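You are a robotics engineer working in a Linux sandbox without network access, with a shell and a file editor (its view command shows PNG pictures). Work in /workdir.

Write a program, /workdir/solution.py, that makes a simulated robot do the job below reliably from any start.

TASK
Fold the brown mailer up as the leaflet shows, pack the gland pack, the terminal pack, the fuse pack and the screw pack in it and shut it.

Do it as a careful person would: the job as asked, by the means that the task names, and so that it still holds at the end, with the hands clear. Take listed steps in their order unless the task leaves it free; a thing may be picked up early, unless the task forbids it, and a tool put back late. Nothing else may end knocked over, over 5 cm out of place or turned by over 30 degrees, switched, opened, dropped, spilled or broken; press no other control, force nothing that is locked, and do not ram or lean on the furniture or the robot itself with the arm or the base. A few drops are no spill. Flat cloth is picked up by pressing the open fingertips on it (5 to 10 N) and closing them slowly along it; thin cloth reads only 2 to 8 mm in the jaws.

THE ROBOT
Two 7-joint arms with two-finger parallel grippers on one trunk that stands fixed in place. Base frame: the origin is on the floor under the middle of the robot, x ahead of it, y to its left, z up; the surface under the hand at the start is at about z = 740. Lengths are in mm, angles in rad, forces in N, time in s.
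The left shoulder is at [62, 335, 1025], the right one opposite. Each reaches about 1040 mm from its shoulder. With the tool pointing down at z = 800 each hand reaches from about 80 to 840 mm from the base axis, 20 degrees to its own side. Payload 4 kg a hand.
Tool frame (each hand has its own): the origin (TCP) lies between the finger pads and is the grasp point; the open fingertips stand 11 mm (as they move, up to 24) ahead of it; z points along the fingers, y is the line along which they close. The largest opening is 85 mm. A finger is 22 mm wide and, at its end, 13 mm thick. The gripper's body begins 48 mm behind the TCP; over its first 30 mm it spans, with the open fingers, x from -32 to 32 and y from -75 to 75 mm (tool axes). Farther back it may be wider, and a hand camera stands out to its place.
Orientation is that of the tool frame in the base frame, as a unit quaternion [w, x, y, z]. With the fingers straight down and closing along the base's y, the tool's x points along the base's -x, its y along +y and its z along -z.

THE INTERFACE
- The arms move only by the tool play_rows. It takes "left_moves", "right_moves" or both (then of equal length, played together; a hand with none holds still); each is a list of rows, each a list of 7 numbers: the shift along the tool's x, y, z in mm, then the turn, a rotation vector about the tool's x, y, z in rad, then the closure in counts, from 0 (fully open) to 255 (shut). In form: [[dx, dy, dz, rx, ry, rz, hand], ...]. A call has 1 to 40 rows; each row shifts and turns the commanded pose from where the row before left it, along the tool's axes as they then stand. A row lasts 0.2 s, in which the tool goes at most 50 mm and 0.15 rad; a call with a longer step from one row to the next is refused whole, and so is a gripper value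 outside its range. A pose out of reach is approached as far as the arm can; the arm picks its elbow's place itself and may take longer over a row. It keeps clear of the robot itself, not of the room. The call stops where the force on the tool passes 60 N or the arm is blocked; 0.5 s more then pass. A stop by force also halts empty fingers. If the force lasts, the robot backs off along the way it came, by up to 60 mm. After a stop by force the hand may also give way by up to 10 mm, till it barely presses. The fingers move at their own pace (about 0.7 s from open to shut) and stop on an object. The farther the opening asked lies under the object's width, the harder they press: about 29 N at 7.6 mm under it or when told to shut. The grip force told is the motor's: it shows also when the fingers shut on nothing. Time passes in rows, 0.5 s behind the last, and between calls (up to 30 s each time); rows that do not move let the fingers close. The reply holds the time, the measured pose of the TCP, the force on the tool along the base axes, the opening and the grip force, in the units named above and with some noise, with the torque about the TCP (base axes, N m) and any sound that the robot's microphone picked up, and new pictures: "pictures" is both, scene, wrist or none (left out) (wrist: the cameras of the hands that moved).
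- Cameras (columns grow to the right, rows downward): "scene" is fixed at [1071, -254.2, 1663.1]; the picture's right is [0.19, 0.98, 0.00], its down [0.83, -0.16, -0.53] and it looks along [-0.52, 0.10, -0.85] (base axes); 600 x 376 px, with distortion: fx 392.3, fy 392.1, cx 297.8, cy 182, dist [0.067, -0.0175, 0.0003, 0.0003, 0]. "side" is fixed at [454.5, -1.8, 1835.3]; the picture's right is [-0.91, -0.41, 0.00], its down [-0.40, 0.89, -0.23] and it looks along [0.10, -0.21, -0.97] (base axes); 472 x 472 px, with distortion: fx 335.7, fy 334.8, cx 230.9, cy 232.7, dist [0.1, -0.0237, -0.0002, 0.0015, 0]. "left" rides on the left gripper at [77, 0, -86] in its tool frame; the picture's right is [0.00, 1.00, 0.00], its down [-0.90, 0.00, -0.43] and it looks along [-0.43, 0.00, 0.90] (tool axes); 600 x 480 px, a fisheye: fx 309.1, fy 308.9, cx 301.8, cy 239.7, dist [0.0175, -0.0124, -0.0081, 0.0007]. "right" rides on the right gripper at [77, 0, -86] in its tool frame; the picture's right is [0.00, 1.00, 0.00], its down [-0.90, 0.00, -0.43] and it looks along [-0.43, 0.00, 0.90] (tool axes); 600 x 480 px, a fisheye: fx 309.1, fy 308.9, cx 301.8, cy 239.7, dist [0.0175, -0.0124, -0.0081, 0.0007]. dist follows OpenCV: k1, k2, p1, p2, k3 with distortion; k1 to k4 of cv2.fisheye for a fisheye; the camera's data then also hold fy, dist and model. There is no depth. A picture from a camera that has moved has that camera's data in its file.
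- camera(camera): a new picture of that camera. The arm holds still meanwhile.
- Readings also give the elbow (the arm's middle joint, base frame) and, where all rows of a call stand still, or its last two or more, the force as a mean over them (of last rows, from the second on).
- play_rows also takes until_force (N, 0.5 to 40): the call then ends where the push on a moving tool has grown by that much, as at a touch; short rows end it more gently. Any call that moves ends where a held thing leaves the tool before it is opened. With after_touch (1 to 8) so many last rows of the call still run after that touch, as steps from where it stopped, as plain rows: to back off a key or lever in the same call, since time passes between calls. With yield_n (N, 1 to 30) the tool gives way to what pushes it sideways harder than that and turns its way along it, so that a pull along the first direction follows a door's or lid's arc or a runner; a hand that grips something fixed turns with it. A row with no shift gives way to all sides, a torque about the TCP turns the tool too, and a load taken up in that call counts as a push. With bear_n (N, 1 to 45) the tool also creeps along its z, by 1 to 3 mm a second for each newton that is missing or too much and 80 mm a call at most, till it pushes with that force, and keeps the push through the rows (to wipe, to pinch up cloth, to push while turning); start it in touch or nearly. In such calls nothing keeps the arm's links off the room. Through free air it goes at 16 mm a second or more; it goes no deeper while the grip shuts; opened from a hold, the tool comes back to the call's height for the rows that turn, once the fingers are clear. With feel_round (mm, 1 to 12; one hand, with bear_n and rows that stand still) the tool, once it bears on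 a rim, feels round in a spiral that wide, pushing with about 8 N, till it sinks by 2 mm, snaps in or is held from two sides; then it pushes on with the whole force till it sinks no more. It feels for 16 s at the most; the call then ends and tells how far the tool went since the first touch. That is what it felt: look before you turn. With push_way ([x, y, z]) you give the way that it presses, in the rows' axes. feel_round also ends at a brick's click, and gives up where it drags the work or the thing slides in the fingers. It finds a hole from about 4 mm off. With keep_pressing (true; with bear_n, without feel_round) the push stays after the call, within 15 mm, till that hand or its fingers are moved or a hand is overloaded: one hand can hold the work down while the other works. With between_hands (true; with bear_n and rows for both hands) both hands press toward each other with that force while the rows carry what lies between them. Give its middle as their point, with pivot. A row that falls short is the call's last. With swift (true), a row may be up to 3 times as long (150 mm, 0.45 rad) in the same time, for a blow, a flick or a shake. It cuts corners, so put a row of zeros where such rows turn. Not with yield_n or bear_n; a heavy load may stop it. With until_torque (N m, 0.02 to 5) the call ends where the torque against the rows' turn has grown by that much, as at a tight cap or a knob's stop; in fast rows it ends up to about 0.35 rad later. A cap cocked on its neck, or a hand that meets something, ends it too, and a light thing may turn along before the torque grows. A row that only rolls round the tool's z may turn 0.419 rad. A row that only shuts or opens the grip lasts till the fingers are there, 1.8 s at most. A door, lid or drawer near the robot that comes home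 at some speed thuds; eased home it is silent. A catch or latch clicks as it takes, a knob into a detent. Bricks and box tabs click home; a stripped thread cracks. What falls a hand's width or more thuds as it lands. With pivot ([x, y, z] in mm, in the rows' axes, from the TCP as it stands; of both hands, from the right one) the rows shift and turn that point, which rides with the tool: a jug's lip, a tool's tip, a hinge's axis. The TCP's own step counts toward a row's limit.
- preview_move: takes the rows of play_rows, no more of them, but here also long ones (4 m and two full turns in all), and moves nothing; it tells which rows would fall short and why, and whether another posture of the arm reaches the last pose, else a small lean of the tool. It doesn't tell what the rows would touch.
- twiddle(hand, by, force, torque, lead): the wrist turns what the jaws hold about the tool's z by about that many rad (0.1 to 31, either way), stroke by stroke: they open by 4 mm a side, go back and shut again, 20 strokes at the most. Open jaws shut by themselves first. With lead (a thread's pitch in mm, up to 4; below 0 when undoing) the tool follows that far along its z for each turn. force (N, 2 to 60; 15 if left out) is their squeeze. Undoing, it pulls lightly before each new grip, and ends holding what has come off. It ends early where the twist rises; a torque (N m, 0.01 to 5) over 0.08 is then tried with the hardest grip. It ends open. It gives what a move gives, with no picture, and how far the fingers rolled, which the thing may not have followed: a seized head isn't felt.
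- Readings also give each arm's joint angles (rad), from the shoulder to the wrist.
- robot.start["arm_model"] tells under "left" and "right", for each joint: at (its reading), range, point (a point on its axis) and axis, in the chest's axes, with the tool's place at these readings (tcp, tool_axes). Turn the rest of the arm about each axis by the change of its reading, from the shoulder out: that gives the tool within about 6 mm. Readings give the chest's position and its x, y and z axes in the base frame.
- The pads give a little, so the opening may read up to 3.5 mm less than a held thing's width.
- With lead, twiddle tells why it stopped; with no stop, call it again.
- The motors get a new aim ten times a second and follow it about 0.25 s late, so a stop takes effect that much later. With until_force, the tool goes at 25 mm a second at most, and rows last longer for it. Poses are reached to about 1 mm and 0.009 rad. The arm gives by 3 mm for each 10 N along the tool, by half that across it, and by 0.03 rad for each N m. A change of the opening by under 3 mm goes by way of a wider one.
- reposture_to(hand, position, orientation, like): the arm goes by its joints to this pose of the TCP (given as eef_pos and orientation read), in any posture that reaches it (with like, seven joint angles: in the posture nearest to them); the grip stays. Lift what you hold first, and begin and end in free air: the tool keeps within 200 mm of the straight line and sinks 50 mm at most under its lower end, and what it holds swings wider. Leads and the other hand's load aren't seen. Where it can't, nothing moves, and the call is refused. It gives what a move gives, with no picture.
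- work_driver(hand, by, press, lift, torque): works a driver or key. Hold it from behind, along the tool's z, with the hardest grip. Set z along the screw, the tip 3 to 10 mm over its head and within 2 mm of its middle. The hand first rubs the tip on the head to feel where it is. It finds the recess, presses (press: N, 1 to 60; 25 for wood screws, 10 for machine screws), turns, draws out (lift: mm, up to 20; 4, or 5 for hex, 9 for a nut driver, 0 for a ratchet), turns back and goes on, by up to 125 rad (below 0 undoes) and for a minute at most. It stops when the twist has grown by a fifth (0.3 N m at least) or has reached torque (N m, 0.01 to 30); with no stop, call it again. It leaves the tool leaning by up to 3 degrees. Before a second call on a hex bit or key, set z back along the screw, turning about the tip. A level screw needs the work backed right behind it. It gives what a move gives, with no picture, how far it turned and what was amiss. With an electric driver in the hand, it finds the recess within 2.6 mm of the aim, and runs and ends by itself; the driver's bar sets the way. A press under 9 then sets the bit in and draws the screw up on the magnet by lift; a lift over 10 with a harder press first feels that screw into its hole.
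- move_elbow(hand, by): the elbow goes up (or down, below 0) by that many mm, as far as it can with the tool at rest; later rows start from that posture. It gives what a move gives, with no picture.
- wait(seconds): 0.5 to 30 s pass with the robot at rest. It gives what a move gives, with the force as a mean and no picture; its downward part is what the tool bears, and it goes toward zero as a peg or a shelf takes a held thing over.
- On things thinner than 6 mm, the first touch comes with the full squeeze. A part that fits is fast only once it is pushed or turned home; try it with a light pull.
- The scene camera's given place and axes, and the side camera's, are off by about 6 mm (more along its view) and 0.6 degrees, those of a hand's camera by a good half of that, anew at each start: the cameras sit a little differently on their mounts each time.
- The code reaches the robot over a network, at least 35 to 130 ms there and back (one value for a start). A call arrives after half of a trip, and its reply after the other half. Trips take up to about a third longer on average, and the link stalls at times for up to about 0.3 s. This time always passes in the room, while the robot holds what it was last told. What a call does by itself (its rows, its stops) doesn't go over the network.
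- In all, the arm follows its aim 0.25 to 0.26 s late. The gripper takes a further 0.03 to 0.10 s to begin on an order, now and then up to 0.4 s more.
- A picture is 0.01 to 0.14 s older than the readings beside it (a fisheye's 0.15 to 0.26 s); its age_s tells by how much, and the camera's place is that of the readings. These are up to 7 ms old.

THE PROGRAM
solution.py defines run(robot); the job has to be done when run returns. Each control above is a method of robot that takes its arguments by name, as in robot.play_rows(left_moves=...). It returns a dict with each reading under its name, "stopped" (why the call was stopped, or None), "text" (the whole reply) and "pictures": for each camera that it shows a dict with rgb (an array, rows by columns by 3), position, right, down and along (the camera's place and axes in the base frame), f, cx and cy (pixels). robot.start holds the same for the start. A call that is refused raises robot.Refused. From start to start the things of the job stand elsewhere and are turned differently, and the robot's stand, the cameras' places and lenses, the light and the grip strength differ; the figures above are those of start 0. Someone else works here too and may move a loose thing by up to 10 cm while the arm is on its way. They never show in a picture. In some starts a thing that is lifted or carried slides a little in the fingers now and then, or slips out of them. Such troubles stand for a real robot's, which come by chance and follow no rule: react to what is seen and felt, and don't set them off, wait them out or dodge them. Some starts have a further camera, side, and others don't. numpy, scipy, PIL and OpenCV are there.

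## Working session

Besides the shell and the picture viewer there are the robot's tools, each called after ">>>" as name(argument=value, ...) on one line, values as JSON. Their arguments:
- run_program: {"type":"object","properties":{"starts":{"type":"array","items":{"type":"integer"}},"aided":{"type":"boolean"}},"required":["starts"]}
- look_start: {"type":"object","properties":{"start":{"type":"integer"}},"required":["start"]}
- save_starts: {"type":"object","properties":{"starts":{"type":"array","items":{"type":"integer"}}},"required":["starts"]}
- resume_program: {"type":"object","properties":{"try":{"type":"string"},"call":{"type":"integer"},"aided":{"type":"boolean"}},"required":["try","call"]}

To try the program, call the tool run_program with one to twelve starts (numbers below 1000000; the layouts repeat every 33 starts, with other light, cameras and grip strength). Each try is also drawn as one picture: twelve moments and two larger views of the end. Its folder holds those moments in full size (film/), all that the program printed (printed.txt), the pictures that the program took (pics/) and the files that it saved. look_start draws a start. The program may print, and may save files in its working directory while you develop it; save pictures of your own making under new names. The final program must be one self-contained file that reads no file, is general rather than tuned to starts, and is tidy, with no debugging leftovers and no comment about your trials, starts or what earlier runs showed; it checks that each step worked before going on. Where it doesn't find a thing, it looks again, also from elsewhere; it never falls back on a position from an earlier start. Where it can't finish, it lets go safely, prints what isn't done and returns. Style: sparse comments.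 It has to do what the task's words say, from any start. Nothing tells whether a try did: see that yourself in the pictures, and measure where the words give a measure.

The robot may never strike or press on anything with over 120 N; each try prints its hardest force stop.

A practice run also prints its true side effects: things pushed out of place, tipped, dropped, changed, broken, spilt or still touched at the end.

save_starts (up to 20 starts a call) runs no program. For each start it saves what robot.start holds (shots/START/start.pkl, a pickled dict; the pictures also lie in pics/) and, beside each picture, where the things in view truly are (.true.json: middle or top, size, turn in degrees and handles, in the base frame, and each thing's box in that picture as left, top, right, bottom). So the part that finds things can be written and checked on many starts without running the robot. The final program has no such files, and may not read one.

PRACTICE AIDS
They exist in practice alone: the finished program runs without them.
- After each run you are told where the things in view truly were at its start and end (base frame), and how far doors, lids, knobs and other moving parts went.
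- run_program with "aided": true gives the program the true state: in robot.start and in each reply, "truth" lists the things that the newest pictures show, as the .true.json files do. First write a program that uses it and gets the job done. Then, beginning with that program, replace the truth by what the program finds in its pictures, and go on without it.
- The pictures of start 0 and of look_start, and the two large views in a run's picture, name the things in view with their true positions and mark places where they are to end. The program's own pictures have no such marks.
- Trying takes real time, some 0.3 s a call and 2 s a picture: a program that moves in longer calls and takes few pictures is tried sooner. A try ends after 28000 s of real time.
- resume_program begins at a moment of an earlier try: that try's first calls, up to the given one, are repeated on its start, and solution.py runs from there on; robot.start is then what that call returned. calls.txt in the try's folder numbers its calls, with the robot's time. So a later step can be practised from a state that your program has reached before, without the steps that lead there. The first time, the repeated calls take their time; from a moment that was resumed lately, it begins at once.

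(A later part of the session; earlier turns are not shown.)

>>> run_program(starts=[0,3,8,15,19,28,1,24], aided=true)

```text
start 0: the program ran to its end; ended at 160 s after 103 calls; force stops 0; side effects: none; picture: runs/068_start0/film.png
truly, at the start (base frame, mm): brown mailer middle [585.0, -159.0, 741.0], turned -67.0 degrees; gland pack middle [559.0, 308.0, 751.0], turned 89.0 degrees; brown mailer inside top [589.0, -157.0, 743.0], turned -67.0 degrees; terminal pack middle [522.0, -490.0, 750.0], turned 139.0 degrees; fuse pack middle [600.0, 196.0, 749.0], turned -138.0 degrees; screw pack middle [433.0, -239.0, 749.0], turned -107.0 degrees; brown mailer right front ear middle [550.0, -315.0, 741.0], turned to -0.0 degrees (shut 90.0, open 0.0); brown mailer right outer wall middle [639.0, -283.0, 741.0], turned to 0.0 degrees (shut 90.0, open 0.0); brown mailer right wall top middle [653.0, -315.0, 741.0], turned to 0.0 degrees (shut 90.0, open 0.0); brown mailer right inner wall middle [666.0, -346.0, 741.0], turned to 0.0 degrees (shut 90.0, open 0.0); brown mailer front wall middle [497.0, -197.0, 741.0], turned to 0.0 degrees (shut 90.0, open 0.0); brown mailer right back ear middle [723.0, -239.0, 741.0], turned to 0.0 degrees (shut 90.0, open 0.0); brown mailer left inner wall middle [504.0, 28.0, 741.0], turned to 0.0 degrees (shut 90.0, open 0.0); brown mailer left wall top middle [517.0, -3.0, 741.0], turned to 0.0 degrees (shut 90.0, open 0.0); brown mailer back wall middle [673.0, -121.0, 741.0], turned to -0.0 degrees (shut 90.0, open 0.0); brown mailer left outer wall middle [531.0, -35.0, 741.0], turned to 0.0 degrees (shut 90.0, open 0.0)
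truly, at the end (base frame, mm): brown mailer middle [513.0, -3.0, 742.0], turned 90.0 degrees; gland pack middle [614.0, 444.0, 751.0], turned 179.0 degrees; brown mailer inside top [509.0, -3.0, 743.0], turned 90.0 degrees; terminal pack middle [522.0, -490.0, 750.0], turned 139.0 degrees; fuse pack middle [701.0, 364.0, 749.0], turned 180.0 degrees; screw pack middle [633.0, -470.0, 749.0], turned 180.0 degrees; brown mailer right inner wall middle [512.0, 202.0, 742.0], turned to 0.0 degrees (shut 90.0, open 0.0); brown mailer right wall top middle [513.0, 167.0, 742.0], turned to 0.1 degrees (shut 90.0, open 0.0); brown mailer left inner wall middle [513.0, -207.0, 742.0], turned to 0.0 degrees (shut 90.0, open 0.0); brown mailer left wall top middle [513.0, -173.0, 742.0], turned to 0.4 degrees (shut 90.0, open 0.0); brown mailer left outer wall middle [513.0, -138.0, 742.0], turned to -0.0 degrees (shut 90.0, open 0.0); brown mailer right outer wall middle [513.0, 132.0, 742.0], turned to -0.0 degrees (shut 90.0, open 0.0); brown mailer left back ear middle [419.0, -131.0, 742.0], turned to 0.0 degrees (shut 90.0, open 0.0); brown mailer right back ear middle [418.0, 126.0, 742.0], turned to 0.3 degrees (shut 90.0, open 0.0); brown mailer left front ear middle [607.0, -131.0, 742.0], turned to 0.3 degrees (shut 90.0, open 0.0); brown mailer right front ear middle [607.0, 126.0, 742.0], turned to 0.1 degrees (shut 90.0, open 0.0)
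truly, parts that move: brown mailer right front ear turns from 90 (shut) to 0 (open) degrees: -0 at the start, -0 to 0.1 on the way, 0.1 at the end; brown mailer right outer wall turns from 90 (shut) to 0 (open) degrees: 0 at the start, 0 to 0 on the way, -0 at the end; brown mailer right wall top turns from 90 (shut) to 0 (open) degrees: 0 at the start, 0 to 0.1 on the way, 0.1 at the end; brown mailer right inner wall turns from 90 (shut) to 0 (open) degrees: 0 at the start, 0 to 0 on the way, 0 at the end; brown mailer front wall turns from 90 (shut) to 0 (open) degrees: 0 at the start, 0 to 0 on the way, 0 at the end; brown mailer right back ear turns from 90 (shut) to 0 (open) degrees: 0 at the start, 0 to 0.3 on the way, 0.3 at the end; brown mailer left inner wall turns from 90 (shut) to 0 (open) degrees: 0 at the start, 0 to 0 on the way, 0 at the end; brown mailer left wall top turns from 90 (shut) to 0 (open) degrees: 0 at the start, 0 to 0.4 on the way, 0.4 at the end
reached home

start 3: the program ran to its end; ended at 183 s after 127 calls; force stops 0; side effects: none; picture: runs/068_start3/film.png
truly, at the start (base frame, mm): brown mailer middle [646.0, 28.0, 741.0], turned 69.0 degrees; gland pack middle [510.0, 339.0, 751.0], turned -74.0 degrees; brown mailer inside top [643.0, 29.0, 743.0], turned 69.0 degrees; terminal pack middle [452.0, -148.0, 750.0], turned 82.0 degrees; fuse pack middle [432.0, 310.0, 749.0], turned -66.0 degrees; screw pack middle [481.0, -269.0, 749.0], turned 9.0 degrees; brown mailer right lid wing middle [511.0, 205.0, 741.0], turned to 0.0 degrees (shut 90.0, open 0.0); brown mailer right back ear middle [606.0, 182.0, 741.0], turned to 0.0 degrees (shut 90.0, open 0.0); brown mailer lid middle [470.0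, 97.0, 741.0], turned to 0.0 degrees (shut 90.0, open 0.0); brown mailer left back ear middle [512.0, -57.0, 741.0], turned to 0.0 degrees (shut 90.0, open 0.0); brown mailer tuck flap middle [386.0, 130.0, 741.0], turned to -0.0 degrees (shut 90.0, open 0.0); brown mailer left lid wing middle [427.0, -10.0, 741.0], turned to 0.0 degrees (shut 90.0, open 0.0); brown mailer left inner wall middle [572.0, -162.0, 741.0], turned to 0.0 degrees (shut 90.0, open 0.0); brown mailer back wall middle [557.0, 63.0, 741.0], turned to -0.0 degrees (shut 90.0, open 0.0); brown mailer left wall top middle [585.0, -130.0, 741.0], turned to 0.0 degrees (shut 90.0, open 0.0); brown mailer left outer wall middle [597.0, -98.0, 741.0], turned to 0.0 degrees (shut 90.0, open 0.0)
truly, at the end (base frame, mm): brown mailer middle [510.0, 1.0, 742.0], turned 91.0 degrees; gland pack middle [615.0, 446.0, 751.0], turned 0.0 degrees; brown mailer inside top [506.0, 1.0, 743.0], turned 91.0 degrees; terminal pack middle [616.0, -447.0, 750.0], turned 0.0 degrees; fuse pack middle [507.0, 480.0, 749.0], turned 0.0 degrees; screw pack middle [505.0, -480.0, 749.0], turned 0.0 degrees; brown mailer right inner wall middle [508.0, 205.0, 742.0], turned to 0.0 degrees (shut 90.0, open 0.0); brown mailer right wall top middle [508.0, 171.0, 742.0], turned to 0.1 degrees (shut 90.0, open 0.0); brown mailer left inner wall middle [512.0, -203.0, 742.0], turned to 0.2 degrees (shut 90.0, open 0.0); brown mailer left wall top middle [512.0, -169.0, 742.0], turned to 0.5 degrees (shut 90.0, open 0.0); brown mailer right outer wall middle [508.0, 136.0, 741.0], turned to -0.0 degrees (shut 90.0, open 0.0); brown mailer left outer wall middle [511.0, -134.0, 742.0], turned to 0.0 degrees (shut 90.0,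 open 0.0); brown mailer right front ear middle [603.0, 130.0, 742.0], turned to -0.0 degrees (shut 90.0, open 0.0); brown mailer right back ear middle [414.0, 128.0, 742.0], turned to 0.1 degrees (shut 90.0, open 0.0); brown mailer left back ear middle [417.0, -129.0, 742.0], turned to 0.1 degrees (shut 90.0, open 0.0); brown mailer left front ear middle [606.0, -127.0, 742.0], turned to 0.5 degrees (shut 90.0, open 0.0)
truly, parts that move: brown mailer right lid wing turns from 90 (shut) to 0 (open) degrees: 0 at the start, 0 to 0 on the way, 0 at the end; brown mailer right back ear turns from 90 (shut) to 0 (open) degrees: 0 at the start, 0 to 0.1 on the way, 0.1 at the end; brown mailer lid turns from 90 (shut) to 0 (open) degrees: 0 at the start, 0 to 0 on the way, 0 at the end; brown mailer left back ear turns from 90 (shut) to 0 (open) degrees: 0 at the start, 0 to 0.1 on the way, 0.1 at the end; brown mailer tuck flap turns from 90 (shut) to 0 (open) degrees: -0 at the start, -0 to -0 on the way, -0 at the end; brown mailer left lid wing turns from 90 (shut) to 0 (open) degrees: 0 at the start, 0 to 0 on the way, 0 at the end; brown mailer left inner wall turns from 90 (shut) to 0 (open) degrees: 0 at the start, 0 to 0.2 on the way, 0.2 at the end; brown mailer back wall turns from 90 (shut) to 0 (open) degrees: -0 at the start, -0 to -0 on the way, 0 at the end
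AGAIN the gland pack isn't held as it should be t52  | 646,28,741 y69 t0 | (239.9 240.8 1.9) (0.1 0.1 0.1) | (414.2 46.9 195.8) (-0.2 -0.1 0.1)
reached home

start 8: the program ran to its end; ended at 583 s after 396 calls; force stops 0; side effects: none; picture: runs/068_start8/film.png
truly, at the start (base frame, mm): brown mailer middle [496.0, 71.0, 741.0], turned -30.0 degrees; gland pack middle [365.0, 359.0, 751.0], turned 35.0 degrees; brown mailer inside top [498.0, 75.0, 743.0], turned -30.0 degrees; terminal pack middle [297.0, -158.0, 750.0], turned -53.0 degrees; fuse pack middle [286.0, 269.0, 749.0], turned -122.0 degrees; screw pack middle [324.0, -265.0, 749.0], turned 94.0 degrees; brown mailer left lid wing middle [490.0, 294.0, 741.0], turned to 0.0 degrees (shut 90.0, open 0.0); brown mailer front wall middle [448.0, -11.0, 741.0], turned to 0.0 degrees (shut 90.0, open 0.0); brown mailer tuck flap middle [635.0, 314.0, 741.0], turned to -0.0 degrees (shut 90.0, open 0.0); brown mailer right front ear middle [560.0, -74.0, 741.0], turned to -0.0 degrees (shut 90.0, open 0.0); brown mailer lid middle [590.0, 236.0, 741.0], turned to 0.0 degrees (shut 90.0, open 0.0); brown mailer left back ear middle [431.0, 217.0, 741.0], turned to 0.0 degrees (shut 90.0, open 0.0); brown mailer left front ear middle [337.0, 53.0, 741.0], turned to -0.0 degrees (shut 90.0, open 0.0); brown mailer right outer wall middle [613.0, 4.0, 741.0], turned to 0.0 degrees (shut 90.0, open 0.0); brown mailer back wall middle [543.0, 154.0, 741.0], turned to -0.0 degrees (shut 90.0, open 0.0); brown mailer right wall top middle [643.0, -13.0, 741.0], turned to 0.0 degrees (shut 90.0, open 0.0)
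truly, at the end (base frame, mm): brown mailer middle [512.0, 0.0, 742.0], turned 0.0 degrees; gland pack middle [365.0, 359.0, 751.0], turned 35.0 degrees; brown mailer inside top [512.0, 4.0, 743.0], turned 0.0 degrees; terminal pack middle [613.0, -444.0, 750.0], turned 1.0 degrees; fuse pack middle [599.0, 465.0, 749.0], turned -180.0 degrees; screw pack middle [505.0, -480.0, 749.0], turned -180.0 degrees; brown mailer tuck flap middle [514.0, 280.0, 742.0], turned to 0.0 degrees (shut 90.0, open 0.0); brown mailer right lid wing middle [629.0, 190.0, 742.0], turned to 0.0 degrees (shut 90.0, open 0.0); brown mailer lid middle [513.0, 190.0, 741.0], turned to 0.0 degrees (shut 90.0, open 0.0); brown mailer front wall middle [512.0, -95.0, 742.0], turned to 0.0 degrees (shut 90.0, open 0.0); brown mailer left front ear middle [383.0, -93.0, 742.0], turned to 0.0 degrees (shut 90.0, open 0.0); brown mailer left lid wing middle [398.0, 191.0, 742.0], turned to 0.0 degrees (shut 90.0, open 0.0); brown mailer right front ear middle [640.0, -95.0, 742.0], turned to 0.3 degrees (shut 90.0, open 0.0); brown mailer right back ear middle [641.0, 94.0, 742.0], turned to 0.0 degrees (shut 90.0, open 0.0); brown mailer back wall middle [513.0, 96.0, 742.0], turned to -0.0 degrees (shut 90.0, open 0.0); brown mailer left outer wall middle [377.0, 1.0, 742.0], turned to -0.0 degrees (shut 90.0, open 0.0)
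truly, parts that move: brown mailer left lid wing turns from 90 (shut) to 0 (open) degrees: 0 at the start, 0 to 0 on the way, 0 at the end; brown mailer front wall turns from 90 (shut) to 0 (open) degrees: 0 at the start, 0 to 0 on the way, 0 at the end; brown mailer tuck flap turns from 90 (shut) to 0 (open) degrees: -0 at the start, -0 to -0 on the way, 0 at the end; brown mailer right front ear turns from 90 (shut) to 0 (open) degrees: -0 at the start, -0 to 0.3 on the way, 0.3 at the end; brown mailer lid turns from 90 (shut) to 0 (open) degrees: 0 at the start, 0 to 0 on the way, 0 at the end; brown mailer left back ear turns from 90 (shut) to 0 (open) degrees: 0 at the start, 0 to 0.2 on the way, 0.2 at the end; brown mailer left front ear turns from 90 (shut) to 0 (open) degrees: -0 at the start, -0 to -0 on the way, 0 at the end; brown mailer right outer wall turns from 90 (shut) to 0 (open) degrees: 0 at the start, 0 to 0 on the way, -0 at the end
AGAIN stopped in row 4 (left hand): the force on the tool changed by as much as was asked; the commanded pose now lies on the row's line, as far along as the tool got t160  | 496,71,741 y-30 t0 | (-98.2 404.0 10.9) (-0.3 0.3 1.6) | (-163.3 -380.1 196.6) (0.7 -0.2 0.7)
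AGAIN the fuse pack isn't held as it should be t564  | 512,0,742 y0 t0 | (88.6 465.1 4.1) (-0.1 0.0 -0.0) | (60.4 -340.8 195.6) (0.1 0.1 0.0)
TROUBLE in home the sheet couldn't be brought before the robot

start 15: the program ran to its end; ended at 148 s after 93 calls; force stops 0; side effects: none; picture: runs/068_start15/film.png
truly, at the start (base frame, mm): brown mailer middle [584.0, -179.0, 741.0], turned 39.0 degrees; gland pack middle [524.0, 319.0, 751.0], turned -113.0 degrees; brown mailer inside top [581.0, -176.0, 743.0], turned 39.0 degrees; terminal pack middle [451.0, -450.0, 750.0], turned 124.0 degrees; fuse pack middle [686.0, 201.0, 749.0], turned 5.0 degrees; screw pack middle [563.0, -421.0, 749.0], turned -121.0 degrees; brown mailer left front ear middle [543.0, -334.0, 741.0], turned to -0.0 degrees (shut 90.0, open 0.0); brown mailer right lid wing middle [553.0, 42.0, 741.0], turned to 0.0 degrees (shut 90.0, open 0.0); brown mailer left inner wall middle [425.0, -308.0, 741.0], turned to 0.0 degrees (shut 90.0, open 0.0); brown mailer left wall top middle [452.0, -286.0, 741.0], turned to 0.0 degrees (shut 90.0, open 0.0); brown mailer left outer wall middle [479.0, -264.0, 741.0], turned to 0.0 degrees (shut 90.0, open 0.0); brown mailer tuck flap middle [408.0, 38.0, 741.0], turned to -0.0 degrees (shut 90.0, open 0.0); brown mailer lid middle [464.0, -32.0, 741.0], turned to 0.0 degrees (shut 90.0, open 0.0); brown mailer right back ear middle [624.0, -25.0, 741.0], turned to 0.0 degrees (shut 90.0, open 0.0); brown mailer left back ear middle [424.0, -187.0, 741.0], turned to 0.0 degrees (shut 90.0, open 0.0); brown mailer front wall middle [644.0, -253.0, 741.0], turned to 0.0 degrees (shut 90.0, open 0.0)
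truly, at the end (base frame, mm): brown mailer middle [514.0, -3.0, 742.0], turned 90.0 degrees; gland pack middle [615.0, 443.0, 751.0], turned 180.0 degrees; brown mailer inside top [510.0, -3.0, 743.0], turned 90.0 degrees; terminal pack middle [624.0, -520.0, 750.0], turned -179.0 degrees; fuse pack middle [701.0, 364.0, 749.0], turned 0.0 degrees; screw pack middle [620.0, -406.0, 749.0], turned 180.0 degrees; brown mailer left inner wall middle [514.0, -207.0, 742.0], turned to -0.0 degrees (shut 90.0, open 0.0); brown mailer right inner wall middle [514.0, 201.0, 742.0], turned to -0.0 degrees (shut 90.0, open 0.0); brown mailer left wall top middle [514.0, -173.0, 742.0], turned to 0.7 degrees (shut 90.0, open 0.0); brown mailer right wall top middle [514.0, 167.0, 742.0], turned to 0.4 degrees (shut 90.0, open 0.0); brown mailer left outer wall middle [514.0, -138.0, 742.0], turned to -0.0 degrees (shut 90.0, open 0.0); brown mailer right outer wall middle [514.0, 132.0, 742.0], turned to -0.0 degrees (shut 90.0, open 0.0); brown mailer left back ear middle [420.0, -132.0, 742.0], turned to 0.0 degrees (shut 90.0, open 0.0); brown mailer right back ear middle [420.0, 126.0, 742.0], turned to 0.3 degrees (shut 90.0, open 0.0); brown mailer left front ear middle [608.0, -132.0, 742.0], turned to 0.0 degrees (shut 90.0, open 0.0); brown mailer right front ear middle [608.0, 126.0, 742.0], turned to 0.1 degrees (shut 90.0, open 0.0)
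truly, parts that move: brown mailer left front ear turns from 90 (shut) to 0 (open) degrees: -0 at the start, -0 to -0 on the way, 0 at the end; brown mailer right lid wing turns from 90 (shut) to 0 (open) degrees: 0 at the start, 0 to 0 on the way, 0 at the end; brown mailer left inner wall turns from 90 (shut) to 0 (open) degrees: 0 at the start, 0 to 0 on the way, -0 at the end; brown mailer left wall top turns from 90 (shut) to 0 (open) degrees: 0 at the start, 0 to 0.7 on the way, 0.7 at the end; brown mailer left outer wall turns from 90 (shut) to 0 (open) degrees: 0 at the start, -0.1 to 0 on the way, -0 at the end; brown mailer tuck flap turns from 90 (shut) to 0 (open) degrees: -0 at the start, -0 to -0 on the way, -0 at the end; brown mailer lid turns from 90 (shut) to 0 (open) degrees: 0 at the start, 0 to 0 on the way, 0 at the end; brown mailer right back ear turns from 90 (shut) to 0 (open) degrees: 0 at the start, 0 to 0.3 on the way, 0.3 at the end
reached home

start 19: the program ran to its end; ended at 152 s after 103 calls; force stops 0; side effects: none; picture: runs/068_start19/film.png
truly, at the start (base frame, mm): brown mailer middle [617.0, 48.0, 741.0], turned -171.0 degrees; gland pack middle [437.0, 203.0, 751.0], turned -121.0 degrees; brown mailer inside top [618.0, 44.0, 743.0], turned -171.0 degrees; terminal pack middle [394.0, -380.0, 750.0], turned -118.0 degrees; fuse pack middle [479.0, 381.0, 749.0], turned 57.0 degrees; screw pack middle [378.0, -232.0, 749.0], turned 174.0 degrees; brown mailer front wall middle [603.0, 142.0, 741.0], turned to 0.0 degrees (shut 90.0, open 0.0); brown mailer right front ear middle [476.0, 122.0, 741.0], turned to -0.0 degrees (shut 90.0, open 0.0); brown mailer right back ear middle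 [504.0, -64.0, 741.0], turned to 0.0 degrees (shut 90.0, open 0.0); brown mailer right lid wing middle [532.0, -158.0, 741.0], turned to 0.0 degrees (shut 90.0, open 0.0); brown mailer left front ear middle [730.0, 161.0, 741.0], turned to -0.0 degrees (shut 90.0, open 0.0); brown mailer right inner wall middle [415.0, 17.0, 741.0], turned to 0.0 degrees (shut 90.0, open 0.0); brown mailer right wall top middle [449.0, 22.0, 741.0], turned to 0.0 degrees (shut 90.0, open 0.0); brown mailer right outer wall middle [484.0, 28.0, 741.0], turned to 0.0 degrees (shut 90.0, open 0.0); brown mailer lid middle [646.0, -139.0, 741.0], turned to 0.0 degrees (shut 90.0, open 0.0); brown mailer back wall middle [632.0, -46.0, 741.0], turned to -0.0 degrees (shut 90.0, open 0.0)
truly, at the end (base frame, mm): brown mailer middle [511.0, -1.0, 742.0], turned 90.0 degrees; gland pack middle [615.0, 444.0, 751.0], turned 180.0 degrees; brown mailer inside top [507.0, 0.0, 743.0], turned 90.0 degrees; terminal pack middle [394.0, -380.0, 750.0], turned -118.0 degrees; fuse pack middle [505.0, 482.0, 749.0], turned 0.0 degrees; screw pack middle [617.0, -445.0, 749.0], turned -180.0 degrees; brown mailer right inner wall middle [512.0, 204.0, 742.0], turned to -0.1 degrees (shut 90.0, open 0.0); brown mailer right wall top middle [512.0, 169.0, 742.0], turned to 0.3 degrees (shut 90.0, open 0.0); brown mailer left inner wall middle [509.0, -205.0, 742.0], turned to -0.0 degrees (shut 90.0, open 0.0); brown mailer left wall top middle [509.0, -170.0, 742.0], turned to 0.1 degrees (shut 90.0, open 0.0); brown mailer right outer wall middle [512.0, 134.0, 742.0], turned to 0.0 degrees (shut 90.0, open 0.0); brown mailer left outer wall middle [510.0, -136.0, 742.0], turned to 0.0 degrees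 (shut 90.0, open 0.0); brown mailer right back ear middle [417.0, 129.0, 742.0], turned to 0.1 degrees (shut 90.0, open 0.0); brown mailer left front ear middle [604.0, -130.0, 742.0], turned to 0.3 degrees (shut 90.0, open 0.0); brown mailer left back ear middle [415.0, -128.0, 742.0], turned to 0.1 degrees (shut 90.0, open 0.0); brown mailer right front ear middle [606.0, 127.0, 742.0], turned to 0.1 degrees (shut 90.0, open 0.0)
truly, parts that move: brown mailer front wall turns from 90 (shut) to 0 (open) degrees: 0 at the start, 0 to 0.1 on the way, 0 at the end; brown mailer right front ear turns from 90 (shut) to 0 (open) degrees: -0 at the start, -0 to 0.1 on the way, 0.1 at the end; brown mailer right back ear turns from 90 (shut) to 0 (open) degrees: 0 at the start, 0 to 0.1 on the way, 0.1 at the end; brown mailer right lid wing turns from 90 (shut) to 0 (open) degrees: 0 at the start, 0 to 0.1 on the way, 0.1 at the end; brown mailer left front ear turns from 90 (shut) to 0 (open) degrees: -0 at the start, -0 to 0.3 on the way, 0.3 at the end; brown mailer right inner wall turns from 90 (shut) to 0 (open) degrees: 0 at the start, -0.1 to 0 on the way, -0.1 at the end; brown mailer right wall top turns from 90 (shut) to 0 (open) degrees: 0 at the start, 0 to 0.3 on the way, 0.3 at the end; brown mailer right outer wall turns from 90 (shut) to 0 (open) degrees: 0 at the start, 0 to 0 on the way, 0 at the end
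reached home

start 28: the program ran to its end; ended at 264 s after 182 calls; force stops 0; side effects: kit box right front ear is still touched; kit box left back ear is still touched; kit box right inner is still touched; picture: runs/068_start28/film.png
truly, at the start (base frame, mm): brown mailer middle [580.0, -213.0, 741.0], turned -112.0 degrees; gland pack middle [395.0, 201.0, 751.0], turned 164.0 degrees; brown mailer inside top [583.0, -215.0, 743.0], turned -112.0 degrees; terminal pack middle [368.0, -247.0, 750.0], turned 45.0 degrees; fuse pack middle [465.0, 38.0, 749.0], turned 68.0 degrees; screw pack middle [345.0, -162.0, 749.0], turned 96.0 degrees; brown mailer right front ear middle [444.0, -297.0, 742.0], turned to 0.0 degrees (shut 90.0, open 0.0); brown mailer right outer wall middle [529.0, -338.0, 742.0], turned to 0.0 degrees (shut 90.0, open 0.0); brown mailer right wall top middle [515.0, -371.0, 742.0], turned to 0.0 degrees (shut 90.0, open 0.0); brown mailer right inner wall middle [502.0, -402.0, 742.0], turned to 0.0 degrees (shut 90.0, open 0.0); brown mailer front wall middle [491.0, -177.0, 742.0], turned to 0.0 degrees (shut 90.0, open 0.0); brown mailer right back ear middle [618.0, -368.0, 742.0], turned to -0.0 degrees (shut 90.0, open 0.0); brown mailer left front ear middle [541.0, -59.0, 742.0], turned to -0.0 degrees (shut 90.0, open 0.0); brown mailer back wall middle [668.0, -249.0, 742.0], turned to 0.6 degrees (shut 90.0, open 0.0); brown mailer left inner wall middle [657.0, -24.0, 742.0], turned to -0.0 degrees (shut 90.0, open 0.0); brown mailer left wall top middle [644.0, -56.0, 742.0], turned to -0.0 degrees (shut 90.0, open 0.0)
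truly, at the end (base frame, mm): brown mailer middle [340.0, 1.0, 742.0], turned 179.0 degrees; gland pack middle [613.0, 450.0, 751.0], turned -180.0 degrees; brown mailer inside top [340.0, -3.0, 743.0], turned 179.0 degrees; terminal pack middle [601.0, -506.0, 750.0], turned 90.0 degrees; fuse pack middle [506.0, 484.0, 749.0], turned 0.0 degrees; screw pack middle [484.0, -526.0, 749.0], turned 180.0 degrees; brown mailer left back ear middle [466.0, -96.0, 742.0], turned to 1.4 degrees (shut 90.0, open 0.0); brown mailer right front ear middle [214.0, 99.0, 739.0], turned to -4.4 degrees (shut 90.0, open 0.0); brown mailer left wall top middle [510.0, -3.0, 742.0], turned to 1.1 degrees (shut 90.0, open 0.0); brown mailer left inner wall middle [544.0, -4.0, 744.0], turned to 1.2 degrees (shut 90.0, open 0.0); brown mailer left outer wall middle [475.0, -2.0, 742.0], turned to 0.6 degrees (shut 90.0, open 0.0); brown mailer right outer wall middle [212.0, 4.0, 722.0], turned to -38.9 degrees (shut 90.0, open 0.0); brown mailer right wall top middle [185.0, 5.0, 700.0], turned to -2.1 degrees (shut 90.0, open 0.0); brown mailer right inner wall middle [160.0, 6.0, 676.0], turned to -1.8 degrees (shut 90.0, open 0.0); brown mailer left lid wing middle [450.0, -192.0, 745.0], turned to 1.4 degrees (shut 90.0, open 0.0); brown mailer back wall middle [337.0, -95.0, 741.0], turned to 0.0 degrees (shut 90.0, open 0.0)
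truly, parts that move: brown mailer right front ear turns from 90 (shut) to 0 (open) degrees: 0 at the start, -4.4 to 0 on the way, -4.4 at the end; brown mailer right outer wall turns from 90 (shut) to 0 (open) degrees: 0 at the start, -50.6 to 0 on the way, -38.9 at the end; brown mailer right wall top turns from 90 (shut) to 0 (open) degrees: 0 at the start, -8.8 to 0.4 on the way, -2.1 at the end; brown mailer right inner wall turns from 90 (shut) to 0 (open) degrees: 0 at the start, -8.1 to 0 on the way, -1.8 at the end; brown mailer front wall turns from 90 (shut) to 0 (open) degrees: 0 at the start, 0 to 0.1 on the way, -0 at the end; brown mailer right back ear turns from 90 (shut) to 0 (open) degrees: -0 at the start, -10 to 0.7 on the way, -2.7 at the end; brown mailer left front ear turns from 90 (shut) to 0 (open) degrees: -0 at the start, -0 to 2.3 on the way, 1.1 at the end; brown mailer back wall turns from 90 (shut) to 0 (open) degrees: 0.6 at the start, -0.2 to 0.6 on the way, 0 at the end
AGAIN stopped in row 9 (left hand): the held thing left the tool; the commanded pose is now the measured one t55 L=2 | 580,-213,741 y-112 t0 | (-605.7 -227.9 41.5) (-1.5 -0.9 -1.5) | (-162.9 -73.5 195.5) (0.2 0.9 -0.3)
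AGAIN the gland pack isn't held as it should be t73 L=2 | 580,-213,741 y-112 t0 | (-622.2 -220.4 21.8) (0.7 0.7 3.4) | (-166.6 -73.8 195.7) (-0.1 -0.8 -0.5)
AGAIN the left hand fell short by 315 mm and 90 degrees t264 lBE=1 lIW=1 lLW=1 lWT=1 rFE=-4 rIW=-2 rOW=-39 rWT=-2 | 340,1,742 y179 t0 | (219.0 -78.1 -4.0) (7.7 -3.9 0.2) | (120.0 78.1 0.0) (14.1 3.2 4.7)
TROUBLE in home the left hand fell short by 315 mm and 90 degrees

start 1: the program ran to its end; ended at 77 s after 54 calls; force stops 1, the hardest at 60 N; side effects: kit box is still touched; picture: runs/068_start1/film.png
truly, at the start (base frame, mm): brown mailer middle [579.0, -134.0, 742.0], turned 13.0 degrees; gland pack middle [462.0, 239.0, 751.0], turned 145.0 degrees; brown mailer inside top [578.0, -130.0, 743.0], turned 13.0 degrees; terminal pack middle [451.0, -379.0, 750.0], turned -73.0 degrees; fuse pack middle [423.0, 353.0, 749.0], turned -137.0 degrees; screw pack middle [493.0, -502.0, 749.0], turned 114.0 degrees; brown mailer left lid wing middle [423.0, 25.0, 742.0], turned to 0.1 degrees (shut 90.0, open 0.0); brown mailer lid middle [536.0, 51.0, 742.0], turned to 0.0 degrees (shut 90.0, open 0.0); brown mailer tuck flap middle [515.0, 138.0, 742.0], turned to 0.0 degrees (shut 90.0, open 0.0); brown mailer left front ear middle [475.0, -255.0, 742.0], turned to -0.2 degrees (shut 90.0, open 0.0); brown mailer left back ear middle [432.0, -72.0, 742.0], turned to 0.1 degrees (shut 90.0, open 0.0); brown mailer back wall middle [557.0, -41.0, 742.0], turned to 0.1 degrees (shut 90.0, open 0.0); brown mailer left outer wall middle [448.0, -165.0, 742.0], turned to -0.0 degrees (shut 90.0, open 0.0); brown mailer left wall top middle [414.0, -173.0, 742.0], turned to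 0.1 degrees (shut 90.0, open 0.0); brown mailer left inner wall middle [380.0, -181.0, 742.0], turned to 0.1 degrees (shut 90.0, open 0.0); brown mailer front wall middle [601.0, -227.0, 742.0], turned to -0.3 degrees (shut 90.0, open 0.0)
truly, at the end (base frame, mm): brown mailer middle [673.0, -149.0, 742.0], turned 8.0 degrees; gland pack middle [462.0, 239.0, 751.0], turned 145.0 degrees; brown mailer inside top [672.0, -145.0, 744.0], turned 8.0 degrees; terminal pack middle [451.0, -379.0, 750.0], turned -73.0 degrees; fuse pack middle [423.0, 353.0, 749.0], turned -137.0 degrees; screw pack middle [493.0, -502.0, 749.0], turned 114.0 degrees; brown mailer right inner wall middle [875.0, -119.0, 744.0], turned to 1.0 degrees (shut 90.0, open 0.0); brown mailer right wall top middle [841.0, -124.0, 743.0], turned to 0.8 degrees (shut 90.0, open 0.0); brown mailer left outer wall middle [539.0, -169.0, 742.0], turned to 0.2 degrees (shut 90.0, open 0.0); brown mailer right outer wall middle [806.0, -129.0, 743.0], turned to 0.2 degrees (shut 90.0, open 0.0); brown mailer left front ear middle [560.0, -261.0, 744.0], turned to 0.5 degrees (shut 90.0, open 0.0); brown mailer left wall top middle [505.0, -174.0, 742.0], turned to -0.1 degrees (shut 90.0, open 0.0); brown mailer front wall middle [687.0, -243.0, 743.0], turned to -0.2 degrees (shut 90.0, open 0.0); brown mailer right front ear middle [814.0, -223.0, 743.0], turned to -0.2 degrees (shut 90.0, open 0.0); leaflet middle [977.0, -78.0, 873.0], turned -101.0 degrees; brown mailer right back ear middle [786.0, -37.0, 742.0], turned to 0.3 degrees (shut 90.0, open 0.0)
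truly, parts that move: brown mailer left lid wing turns from 90 (shut) to 0 (open) degrees: 0.1 at the start, 0.1 to 0.2 on the way, 0.2 at the end; brown mailer lid turns from 90 (shut) to 0 (open) degrees: 0 at the start, -0.1 to 0.1 on the way, 0.1 at the end; brown mailer tuck flap turns from 90 (shut) to 0 (open) degrees: 0 at the start, 0 to 0 on the way, 0 at the end; brown mailer left front ear turns from 90 (shut) to 0 (open) degrees: -0.2 at the start, -0.2 to 0.5 on the way, 0.5 at the end; brown mailer left back ear turns from 90 (shut) to 0 (open) degrees: 0.1 at the start, 0.1 to 0.7 on the way, 0.7 at the end; brown mailer back wall turns from 90 (shut) to 0 (open) degrees: 0.1 at the start, 0 to 1 on the way, 0.1 at the end; brown mailer left outer wall turns from 90 (shut) to 0 (open) degrees: -0 at the start, -0.1 to 0.6 on the way, 0.2 at the end; brown mailer left wall top turns from 90 (shut) to 0 (open) degrees: 0.1 at the start, -0.3 to 0.1 on the way, -0.1 at the end
AGAIN stopped in row 4 (left hand): the force on the tool passed its limit at 60 N (the readings are from after the stop); the commanded pose is now the measured one t48 rIW=1 | 627,-150,742 y14 t1 | (-49.5 -33.3 7.2) (0.5 1.1 1.8) | (-234.7 -17.8 31.6) (0.1 -0.4 0.4)
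AGAIN stopped in row 4 (left hand): the arm was blocked (hand on something outside); the commanded pose is now the measured one t77 rIW=1 rWT=1 | 673,-149,742 y8 t1 | (-50.0 -35.7 7.5) (0.5 -0.9 2.2) | (-237.4 -14.6 31.0) (1.6 -0.1 1.6)
TROUBLE in home stopped in row 4 (left hand): the arm was blocked (hand on something outside); the commanded pose is now the measured one

start 24: the program ran to its end; ended at 205 s after 137 calls; force stops 0; side effects: none; picture: runs/068_start24/film.png
truly, at the start (base frame, mm): brown mailer middle [421.0, 114.0, 741.0], turned -113.0 degrees; gland pack middle [644.0, 291.0, 751.0], turned 93.0 degrees; brown mailer inside top [424.0, 112.0, 743.0], turned -113.0 degrees; terminal pack middle [488.0, -200.0, 750.0], turned 173.0 degrees; fuse pack middle [363.0, 377.0, 749.0], turned 2.0 degrees; screw pack middle [406.0, -235.0, 749.0], turned -96.0 degrees; brown mailer left inner wall middle [500.0, 302.0, 741.0], turned to 0.0 degrees (shut 90.0, open 0.0); brown mailer right lid wing middle [551.0, -67.0, 741.0], turned to 0.0 degrees (shut 90.0, open 0.0); brown mailer left wall top middle [487.0, 270.0, 741.0], turned to 0.0 degrees (shut 90.0, open 0.0); brown mailer right back ear middle [457.0, -41.0, 741.0], turned to 0.0 degrees (shut 90.0, open 0.0); brown mailer left outer wall middle [473.0, 238.0, 741.0], turned to 0.0 degrees (shut 90.0, open 0.0); brown mailer left front ear middle [384.0, 269.0, 741.0], turned to -0.0 degrees (shut 90.0, open 0.0); brown mailer right inner wall middle [341.0, -74.0, 741.0], turned to 0.0 degrees (shut 90.0, open 0.0); brown mailer right wall top middle [354.0, -42.0, 741.0], turned to 0.0 degrees (shut 90.0, open 0.0); brown mailer left back ear middle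 [558.0, 196.0, 741.0], turned to 0.0 degrees (shut 90.0, open 0.0); brown mailer right outer wall middle [368.0, -10.0, 741.0], turned to 0.0 degrees (shut 90.0, open 0.0)
truly, at the end (base frame, mm): brown mailer middle [509.0, 2.0, 742.0], turned 91.0 degrees; gland pack middle [616.0, 446.0, 751.0], turned -180.0 degrees; brown mailer inside top [505.0, 2.0, 743.0], turned 91.0 degrees; terminal pack middle [612.0, -445.0, 750.0], turned -180.0 degrees; fuse pack middle [363.0, 377.0, 749.0], turned 2.0 degrees; screw pack middle [504.0, -480.0, 749.0], turned -180.0 degrees; brown mailer right inner wall middle [507.0, 206.0, 742.0], turned to 0.2 degrees (shut 90.0, open 0.0); brown mailer left inner wall middle [512.0, -202.0, 742.0], turned to 0.1 degrees (shut 90.0, open 0.0); brown mailer right wall top middle [507.0, 172.0, 742.0], turned to 0.4 degrees (shut 90.0, open 0.0); brown mailer left wall top middle [512.0, -168.0, 742.0], turned to 0.1 degrees (shut 90.0, open 0.0); brown mailer right outer wall middle [508.0, 137.0, 742.0], turned to 0.0 degrees (shut 90.0, open 0.0); brown mailer left outer wall middle [511.0, -133.0, 742.0], turned to 0.0 degrees (shut 90.0, open 0.0); brown mailer right front ear middle [602.0, 132.0, 742.0], turned to 0.0 degrees (shut 90.0, open 0.0); brown mailer left back ear middle [417.0, -128.0, 742.0], turned to 0.1 degrees (shut 90.0, open 0.0); brown mailer right back ear middle [414.0, 129.0, 742.0], turned to 0.5 degrees (shut 90.0, open 0.0); brown mailer left front ear middle [605.0, -125.0, 742.0], turned to 0.6 degrees (shut 90.0, open 0.0)
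truly, parts that move: brown mailer left inner wall turns from 90 (shut) to 0 (open) degrees: 0 at the start, 0 to 0.3 on the way, 0.1 at the end; brown mailer right lid wing turns from 90 (shut) to 0 (open) degrees: 0 at the start, 0 to 0.1 on the way, 0.1 at the end; brown mailer left wall top turns from 90 (shut) to 0 (open) degrees: 0 at the start, -0.3 to 0.1 on the way, 0.1 at the end; brown mailer right back ear turns from 90 (shut) to 0 (open) degrees: 0 at the start, 0 to 0.8 on the way, 0.5 at the end; brown mailer left outer wall turns from 90 (shut) to 0 (open) degrees: 0 at the start, 0 to 0 on the way, 0 at the end; brown mailer left front ear turns from 90 (shut) to 0 (open) degrees: -0 at the start, -0 to 0.6 on the way, 0.6 at the end; brown mailer right inner wall turns from 90 (shut) to 0 (open) degrees: 0 at the start, 0 to 0.2 on the way, 0.2 at the end; brown mailer right wall top turns from 90 (shut) to 0 (open) degrees: 0 at the start, -0.2 to 0.4 on the way, 0.4 at the end
AGAIN stopped in row 7 (right hand): the held thing left the tool; the commanded pose is now the measured one t38  | 421,114,741 y-113 t0 | (-218.6 -61.5 196.0) (0.5 -0.6 0.5) | (-392.8 340.0 40.5) (-2.7 0.4 0.1)
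reached home
```

```bash
cd /workdir; cut -c1-170 runs/068_start8/log.txt | head -60; echo; cut -c1-190 runs/068_start28/log.txt
```

```text
-- unwind
-- home
SEE survey t18 (495.4 71.6 330.4) err (-0.6 0.6 0.4) n1417 res0.16 u(0.2 0.2 0.1)  | true 
ROOM 250 [-600  695] 805 -86.0
SPOT [ 305. -155.] [365. 350.] [295. 265.] [ 325. -265.]
PACK t t28 (297.9 -158.5 126.6) err (0.9 -0.5 -0.4) score 0.53 misfit 0.06
PACK f t47 (286.8 269.3 59.4) err (0.8 0.3 1.4) score 0.41 misfit 0.18
PACK s t68 (323.8 -265.5 93.0) err (-0.2 -0.5 -1.0) score 0.65 misfit 0.10
SEE survey t96 (495.3 71.5 330.4) err (-0.7 0.5 0.4) n1418 res0.16 u(0.2 0.2 0.1)  | true 
ROOM 250 [-600  700] 805 -84.0
SPOT [ 610. -445.] [365. 350.] [590. 455.] [ 500. -485.]
PACK f t107 (609.3 472.8 91.4) err (10.3 7.8 -88.6) score 0.74 misfit 0.35
SPOT [ 610. -440.] [365. 350.] [600. 460.] [ 500. -480.]
PACK f t114 (608.2 471.8 87.6) err (9.2 6.8 87.6) score 0.73 misfit 0.36
SPOT [ 610. -440.] [365. 350.] [605. 460.] [ 500. -480.]
PACK f t121 (599.4 464.6 -1.4) err (0.4 -0.4 -1.4) score 0.75 misfit 0.17
SEE survey t144 (495.5 71.4 330.4) err (-0.5 0.4 0.4) n1413 res0.16 u(0.2 0.2 0.1)  | true 
ROOM 250 [-600  700] 805 -86.0
SPOT [ 610. -445.] [365. 350.] [595. 455.] [ 500. -485.]
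PACK f t154 (610.3 471.7 91.4) err (9.3 7.7 -89.6) score 0.74 misfit 0.35
AGAIN stopped in row 4 (left hand): the force on the tool changed by as much as was asked; the commanded pose now lies on the row's line, as far along as the tool got t16
PACK f t169 (599.2 465.8 7.4) err (-0.8 1.8 6.4) score 0.80 misfit 0.19
SEE survey t193 (495.3 71.5 330.3) err (-0.7 0.5 0.3) n1423 res0.17 u(0.2 0.2 0.1)  | true 
ROOM 250 [-600  700] 805 -84.0
SPOT [ 605. -445.] [365. 350.] [595. 455.] [ 505. -485.]
PACK f t203 (600.2 465.0 -3.0) err (0.2 0.0 -3.0) score 0.75 misfit 0.20
SEE survey t227 (495.4 71.5 330.4) err (-0.6 0.5 0.4) n1422 res0.16 u(0.2 0.2 0.1)  | true 
ROOM 250 [-600  700] 805 -86.0
SPOT [ 610. -445.] [365. 350.] [595. 455.] [ 500. -485.]
PACK f t237 (600.2 464.5 0.0) err (0.2 0.5 -1.0) score 0.77 misfit 0.19
SEE survey t259 (495.4 71.6 330.4) err (-0.6 0.6 0.4) n1417 res0.16 u(0.2 0.2 0.1)  | true 
ROOM 250 [-600  695] 805 -86.0
SPOT [ 610. -445.] [365. 350.] [595. 455.] [ 500. -485.]
PACK f t269 (599.9 465.0 -0.6) err (-0.1 -1.0 -0.6) score 0.76 misfit 0.20
SEE survey t292 (495.3 71.4 330.4) err (-0.7 0.4 0.4) n1420 res0.16 u(0.2 0.2 0.1)  | true 
ROOM 250 [-600  695] 805 -81.0
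SPOT [ 610. -445.] [365. 350.] [600. 455.] [ 500. -485.]
SEE glance t304 (495.2 71.4 330.3) err (-0.8 0.4 0.3) n773 res0.20 u(0.2 0.2 0.1)  | true 
down t308  | 496,71,741 y-30 t0 | (-182.5 88.5 0.0) (-1.1 -0.3 8.4) | (-185.0 -87.6 0.0) (1.7 -0.9 4.7)
squeeze t309  | 496,72,742 y-30 t0 | (-170.2 77.8 -0.4) (-2.2 3.0 7.9) | (-172.8 -75.3 -0.1) (-2.4 -1.0 5.2)
carried t312  | 513,0,741 y-1 t0 | (-135.9 -68.9 0.0) (-2.7 5.8 10.5) | (-237.0 -37.7 -0.2) (-3.4 -2.7 5.5)
SEE survey t326 (512.0 0.5 -0.2) err (-0.0 0.5 -0.2) n1509 res0.17 u(0.2 0.1 0.1)  | true 
ROOM 250 [-600  695] 805 -56.0
SPOT [ 605. -445.] [365. 350.] [595. 460.] [ 510. -485.]
PACK f t335 (602.1 465.3 0.0) err (0.1 -0.7 -1.0) score 0.78 misfit 0.18
SEE survey t358 (511.8 0.5 -0.1) err (-0.2 0.5 -0.1) n1505 res0.17 u(0.2 0.1 0.1)  | true 
ROOM 250 [-600  695] 805 -56.0
SPOT [ 605. -445.] [365. 350.] [590. 460.] [ 510. -485.]
PACK f t368 (599.7 465.0 -0.6) err (-0.3 -2.0 -0.6) score 0.75 misfit 0.18
SEE survey t391 (511.9 0.5 -0.2) err (-0.1 0.5 -0.2) n1507 res0.17 u(0.2 0.1 0.1)  | true 
ROOM 250 [-600  695] 805 -56.0
SPOT [ 605. -445.] [365. 350.] [590. 460.] [ 510. -485.]
PACK f t401 (610.0 472.9 89.4) err (10.0 7.9 89.4) score 0.71 misfit 0.37
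SPOT [ 605. -440.] [365. 350.] [605. 460.] [ 500. -480.]
PACK f t409 (599.1 464.7 -3.0) err (-0.9 -0.3 -3.0) score 0.78 misfit 0.19
SEE survey t432 (512.0 0.4 -0.1) err (-0.0 0.4 -0.1) n1510 res0.17 u(0.2 0.1 0.1)  | true 
ROOM 250 [-600  695] 805 -56.0
SPOT [ 605. -445.] [365. 350.] [590. 455.] [ 510. -485.]
PACK f t443 (599.8 463.2 0.0) err (-0.2 -1.8 -1.0) score 0.72 misfit 0.19
SEE survey t466 (511.7 0.5 -0.1) err (-0.3 0.5 -0.1) n1505 res0.17 u(0.2 0.1 0.1)  | true 

-- unwind
-- home
SEE survey t20 (581.3 -213.8 247.6) err (1.3 -0.8 -0.4) n1400 res0.21 u(0.2 0.2 0.1)  | true 
ROOM 300 [-700  600] 770 6.0
SPOT [ 370. -250.] [400. 195.] [465.  30.] [ 350. -160.]
PACK t t30 (368.1 -246.7 45.0) err (0.1 0.3 0.0) score 0.82 misfit 0.03
PACK g t47 (396.7 200.6 -16.4) err (1.7 -0.4 -0.4) score 0.88 misfit 0.09
AGAIN stopped in row 9 (left hand): the held thing left the tool; the commanded pose is now the measured one t55 L=2 | 580,-213,741 y-112 t0 | (-605.7 -227.9 41.5) (-1.5 -0.9 -1.5) | (-162.9
PACK g t62 (483.9 296.7 -9.0) err (2.9 0.7 1.0) score 0.81 misfit 0.04
PACK g t64 (482.5 294.6 -10.4) err (1.5 -1.4 -0.4) score 0.86 misfit 0.08
AGAIN the gland pack isn't held as it should be t73 L=2 | 580,-213,741 y-112 t0 | (-622.2 -220.4 21.8) (0.7 0.7 3.4) | (-166.6 -73.8 195.7) (-0.1 -0.8 -0.5)
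PACK g t80 (100.0 -900.0 0.0) err (-511.0 -1355.0 0.0) score -0.00 misfit 0.00
SPOT [ 600. -510.] [620. 450.] [465.  30.] [ 350. -165.]
PACK g t86 (612.0 453.8 0.0) err (1.0 -1.2 0.0) score 0.87 misfit 0.07
PACK f t102 (467.2 36.7 68.4) err (2.2 -1.3 0.4) score 0.79 misfit 0.20
PACK s t120 (345.5 -162.4 94.6) err (0.5 -0.4 -1.4) score 0.33 misfit 0.06
SEE survey t146 (580.9 -213.7 247.5) err (0.9 -0.7 -0.5) n1425 res0.21 u(0.2 0.2 0.1)  | true 
ROOM 300 [-700  600] 770 6.0
SPOT [ 600. -510.] [620. 435.] [505. 480.] [ 485. -525.]
SEE glance t158 (581.3 -213.7 247.6) err (1.3 -0.7 -0.4) n750 res0.35 u(0.2 0.2 0.1)  | true 
down t161  | 580,-213,741 y-112 t0 | (-184.3 -88.9 -0.2) (-0.8 -0.8 3.9) | (-183.6 88.4 -0.2) (1.1 -0.9 4.8)
squeeze t163  | 580,-214,742 y-112 t0 | (-170.8 -76.6 -0.3) (-2.8 -2.7 6.5) | (-170.8 76.7 0.0) (-2.5 2.0 3.5)
carried t171 lLW=2 | 458,-53,741 y-129 t0 | (-307.7 -24.2 -0.1) (-2.7 -4.0 9.6) | (37.4 -274.6 2.6) (-4.3 2.7 13.3)
SEE survey t184 (457.3 -53.5 230.5) err (1.3 -0.5 -0.5) n1321 res0.21 u(0.2 0.2 0.1)  | true L=2
ROOM 300 [-700  600] 705 10.0
SPOT [ 600. -515.] [620. 435.] [500. 480.] [ 480. -530.]
SEE glance t194 (457.3 -54.2 230.5) err (1.3 -1.2 -0.5) n766 res0.27 u(0.2 0.2 0.1)  | true 
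down t197  | 456,-53,742 y-129 t0 | (-183.6 -87.3 -0.1) (-0.4 -3.0 6.6) | (-183.2 88.3 -0.2) (-2.8 -1.4 12.0)
squeeze t199  | 457,-57,742 y-129 t0 | (-170.8 -73.8 1.1) (-3.8 -2.3 8.1) | (-172.6 79.8 -0.4) (-8.9 7.1 11.2)
carried t204 lBE=1 lFE=1 lOW=1 rOW=-8 rWT=-4 | 444,13,745 y-169 t2 | (-200.1 36.2 2.8) (-1.9 -4.8 12.4) | (-130.0 -124.3 0.9) (-1.6 4.5 14.8)
SEE survey t217 (446.4 12.2 191.0) err (2.4 -0.8 0.0) n1240 res0.23 u(0.3 0.2 0.1)  | true L=2 lBE=1 lFE=1 lLW=2
ROOM 300 [-700  595] 615 10.0
SPOT [ 595. -510.] [620. 435.] [500. 480.] [ 485. -530.]
SEE glance t227 (446.2 11.6 191.1) err (2.2 -1.4 0.1) n708 res0.25 u(0.3 0.2 0.1)  | true lFE=1 rWT=-1
down t230 lFE=1 rWT=-1 | 444,13,742 y-169 t0 | (-182.6 -87.8 -0.2) (0.9 -0.9 2.6) | (-183.6 86.4 -5.5) (-0.1 -0.3 -0.1)
squeeze t231 lFE=1 rWT=-1 | 443,10,742 y-168 t0 | (-172.9 -76.1 -0.1) (-3.3 -3.3 3.2) | (-173.8 77.5 -0.1) (-8.9 4.0 10.6)
carried t234 lBE=3 lFE=2 lIW=5 lOW=4 lWT=5 rBE=-10 rIW=-8 rOW=-51 rWT=-9 | 356,0,778 y-178 t14 | (-91.1 -49.0 0.0) (-6.0 -2.5 1.5) | (-275.5 36.6 -3.3) (-4.5 2.3 0.5)
SEE survey t247 (389.8 -0.9 179.3) err (1.8 0.1 -0.7) n1106 res0.23 u(0.3 0.2 0.1)  | true L=2 lFE=1 lLW=1
ROOM 300 [-700  595] 550 -16.0
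SPOT [ 595. -510.] [620. 435.] [500. 480.] [ 480. -530.]
SEE glance t258 (389.3 -0.9 179.5) err (1.3 0.1 -0.5) n480 res0.25 u(0.2 0.2 0.1)  | true lIW=1 lLW=1 lWT=1 rIW=-1 rOW=-26 rWT=-1
down t261 lIW=1 lLW=1 lWT=1 rIW=-1 rOW=-26 rWT=-1 | 388,-1,742 y180 t0 | (182.4 -87.3 -2.8) (-0.6 -0.0 -0.8) | (182.7 87.4 -0.2) (-2.4 2.7 8.2)
squeeze t262 lIW=1 lLW=1 lWT=1 rIW=-1 rOW=-26 rWT=-1 | 390,-1,742 y180 t0 | (170.9 -75.6 -2.3) (0.5 0.2 0.1) | (173.2 76.0 0.1) (4.1 3.3 7.6)
AGAIN the left hand fell short by 315 mm and 90 degrees t264 lBE=1 lIW=1 lLW=1 lWT=1 rFE=-4 rIW=-2 rOW=-39 rWT=-2 | 340,1,742 y179 t0 | (219.0 -78.1 -4.0) (7.7 -3.9 0.2) | (120.0 78.1 0.0) (
TROUBLE in home the left hand fell short by 315 mm and 90 degrees
at t264 lBE=1 lIW=1 lLW=1 lWT=1 rFE=-4 rIW=-2 rOW=-39 rWT=-2 | 340,1,742 y179 t0 | (219.0 -78.1 -4.0) (7.7 -3.9 0.2) | (120.0 78.1 0.0) (14.1 3.2 4.7)
[1.066, 0.574, -0.106, 2.4, 0.291, 0.194, -1.433] [0.691, 0.819, 0.288, 1.648, -0.312, 0.695, -0.272]
```

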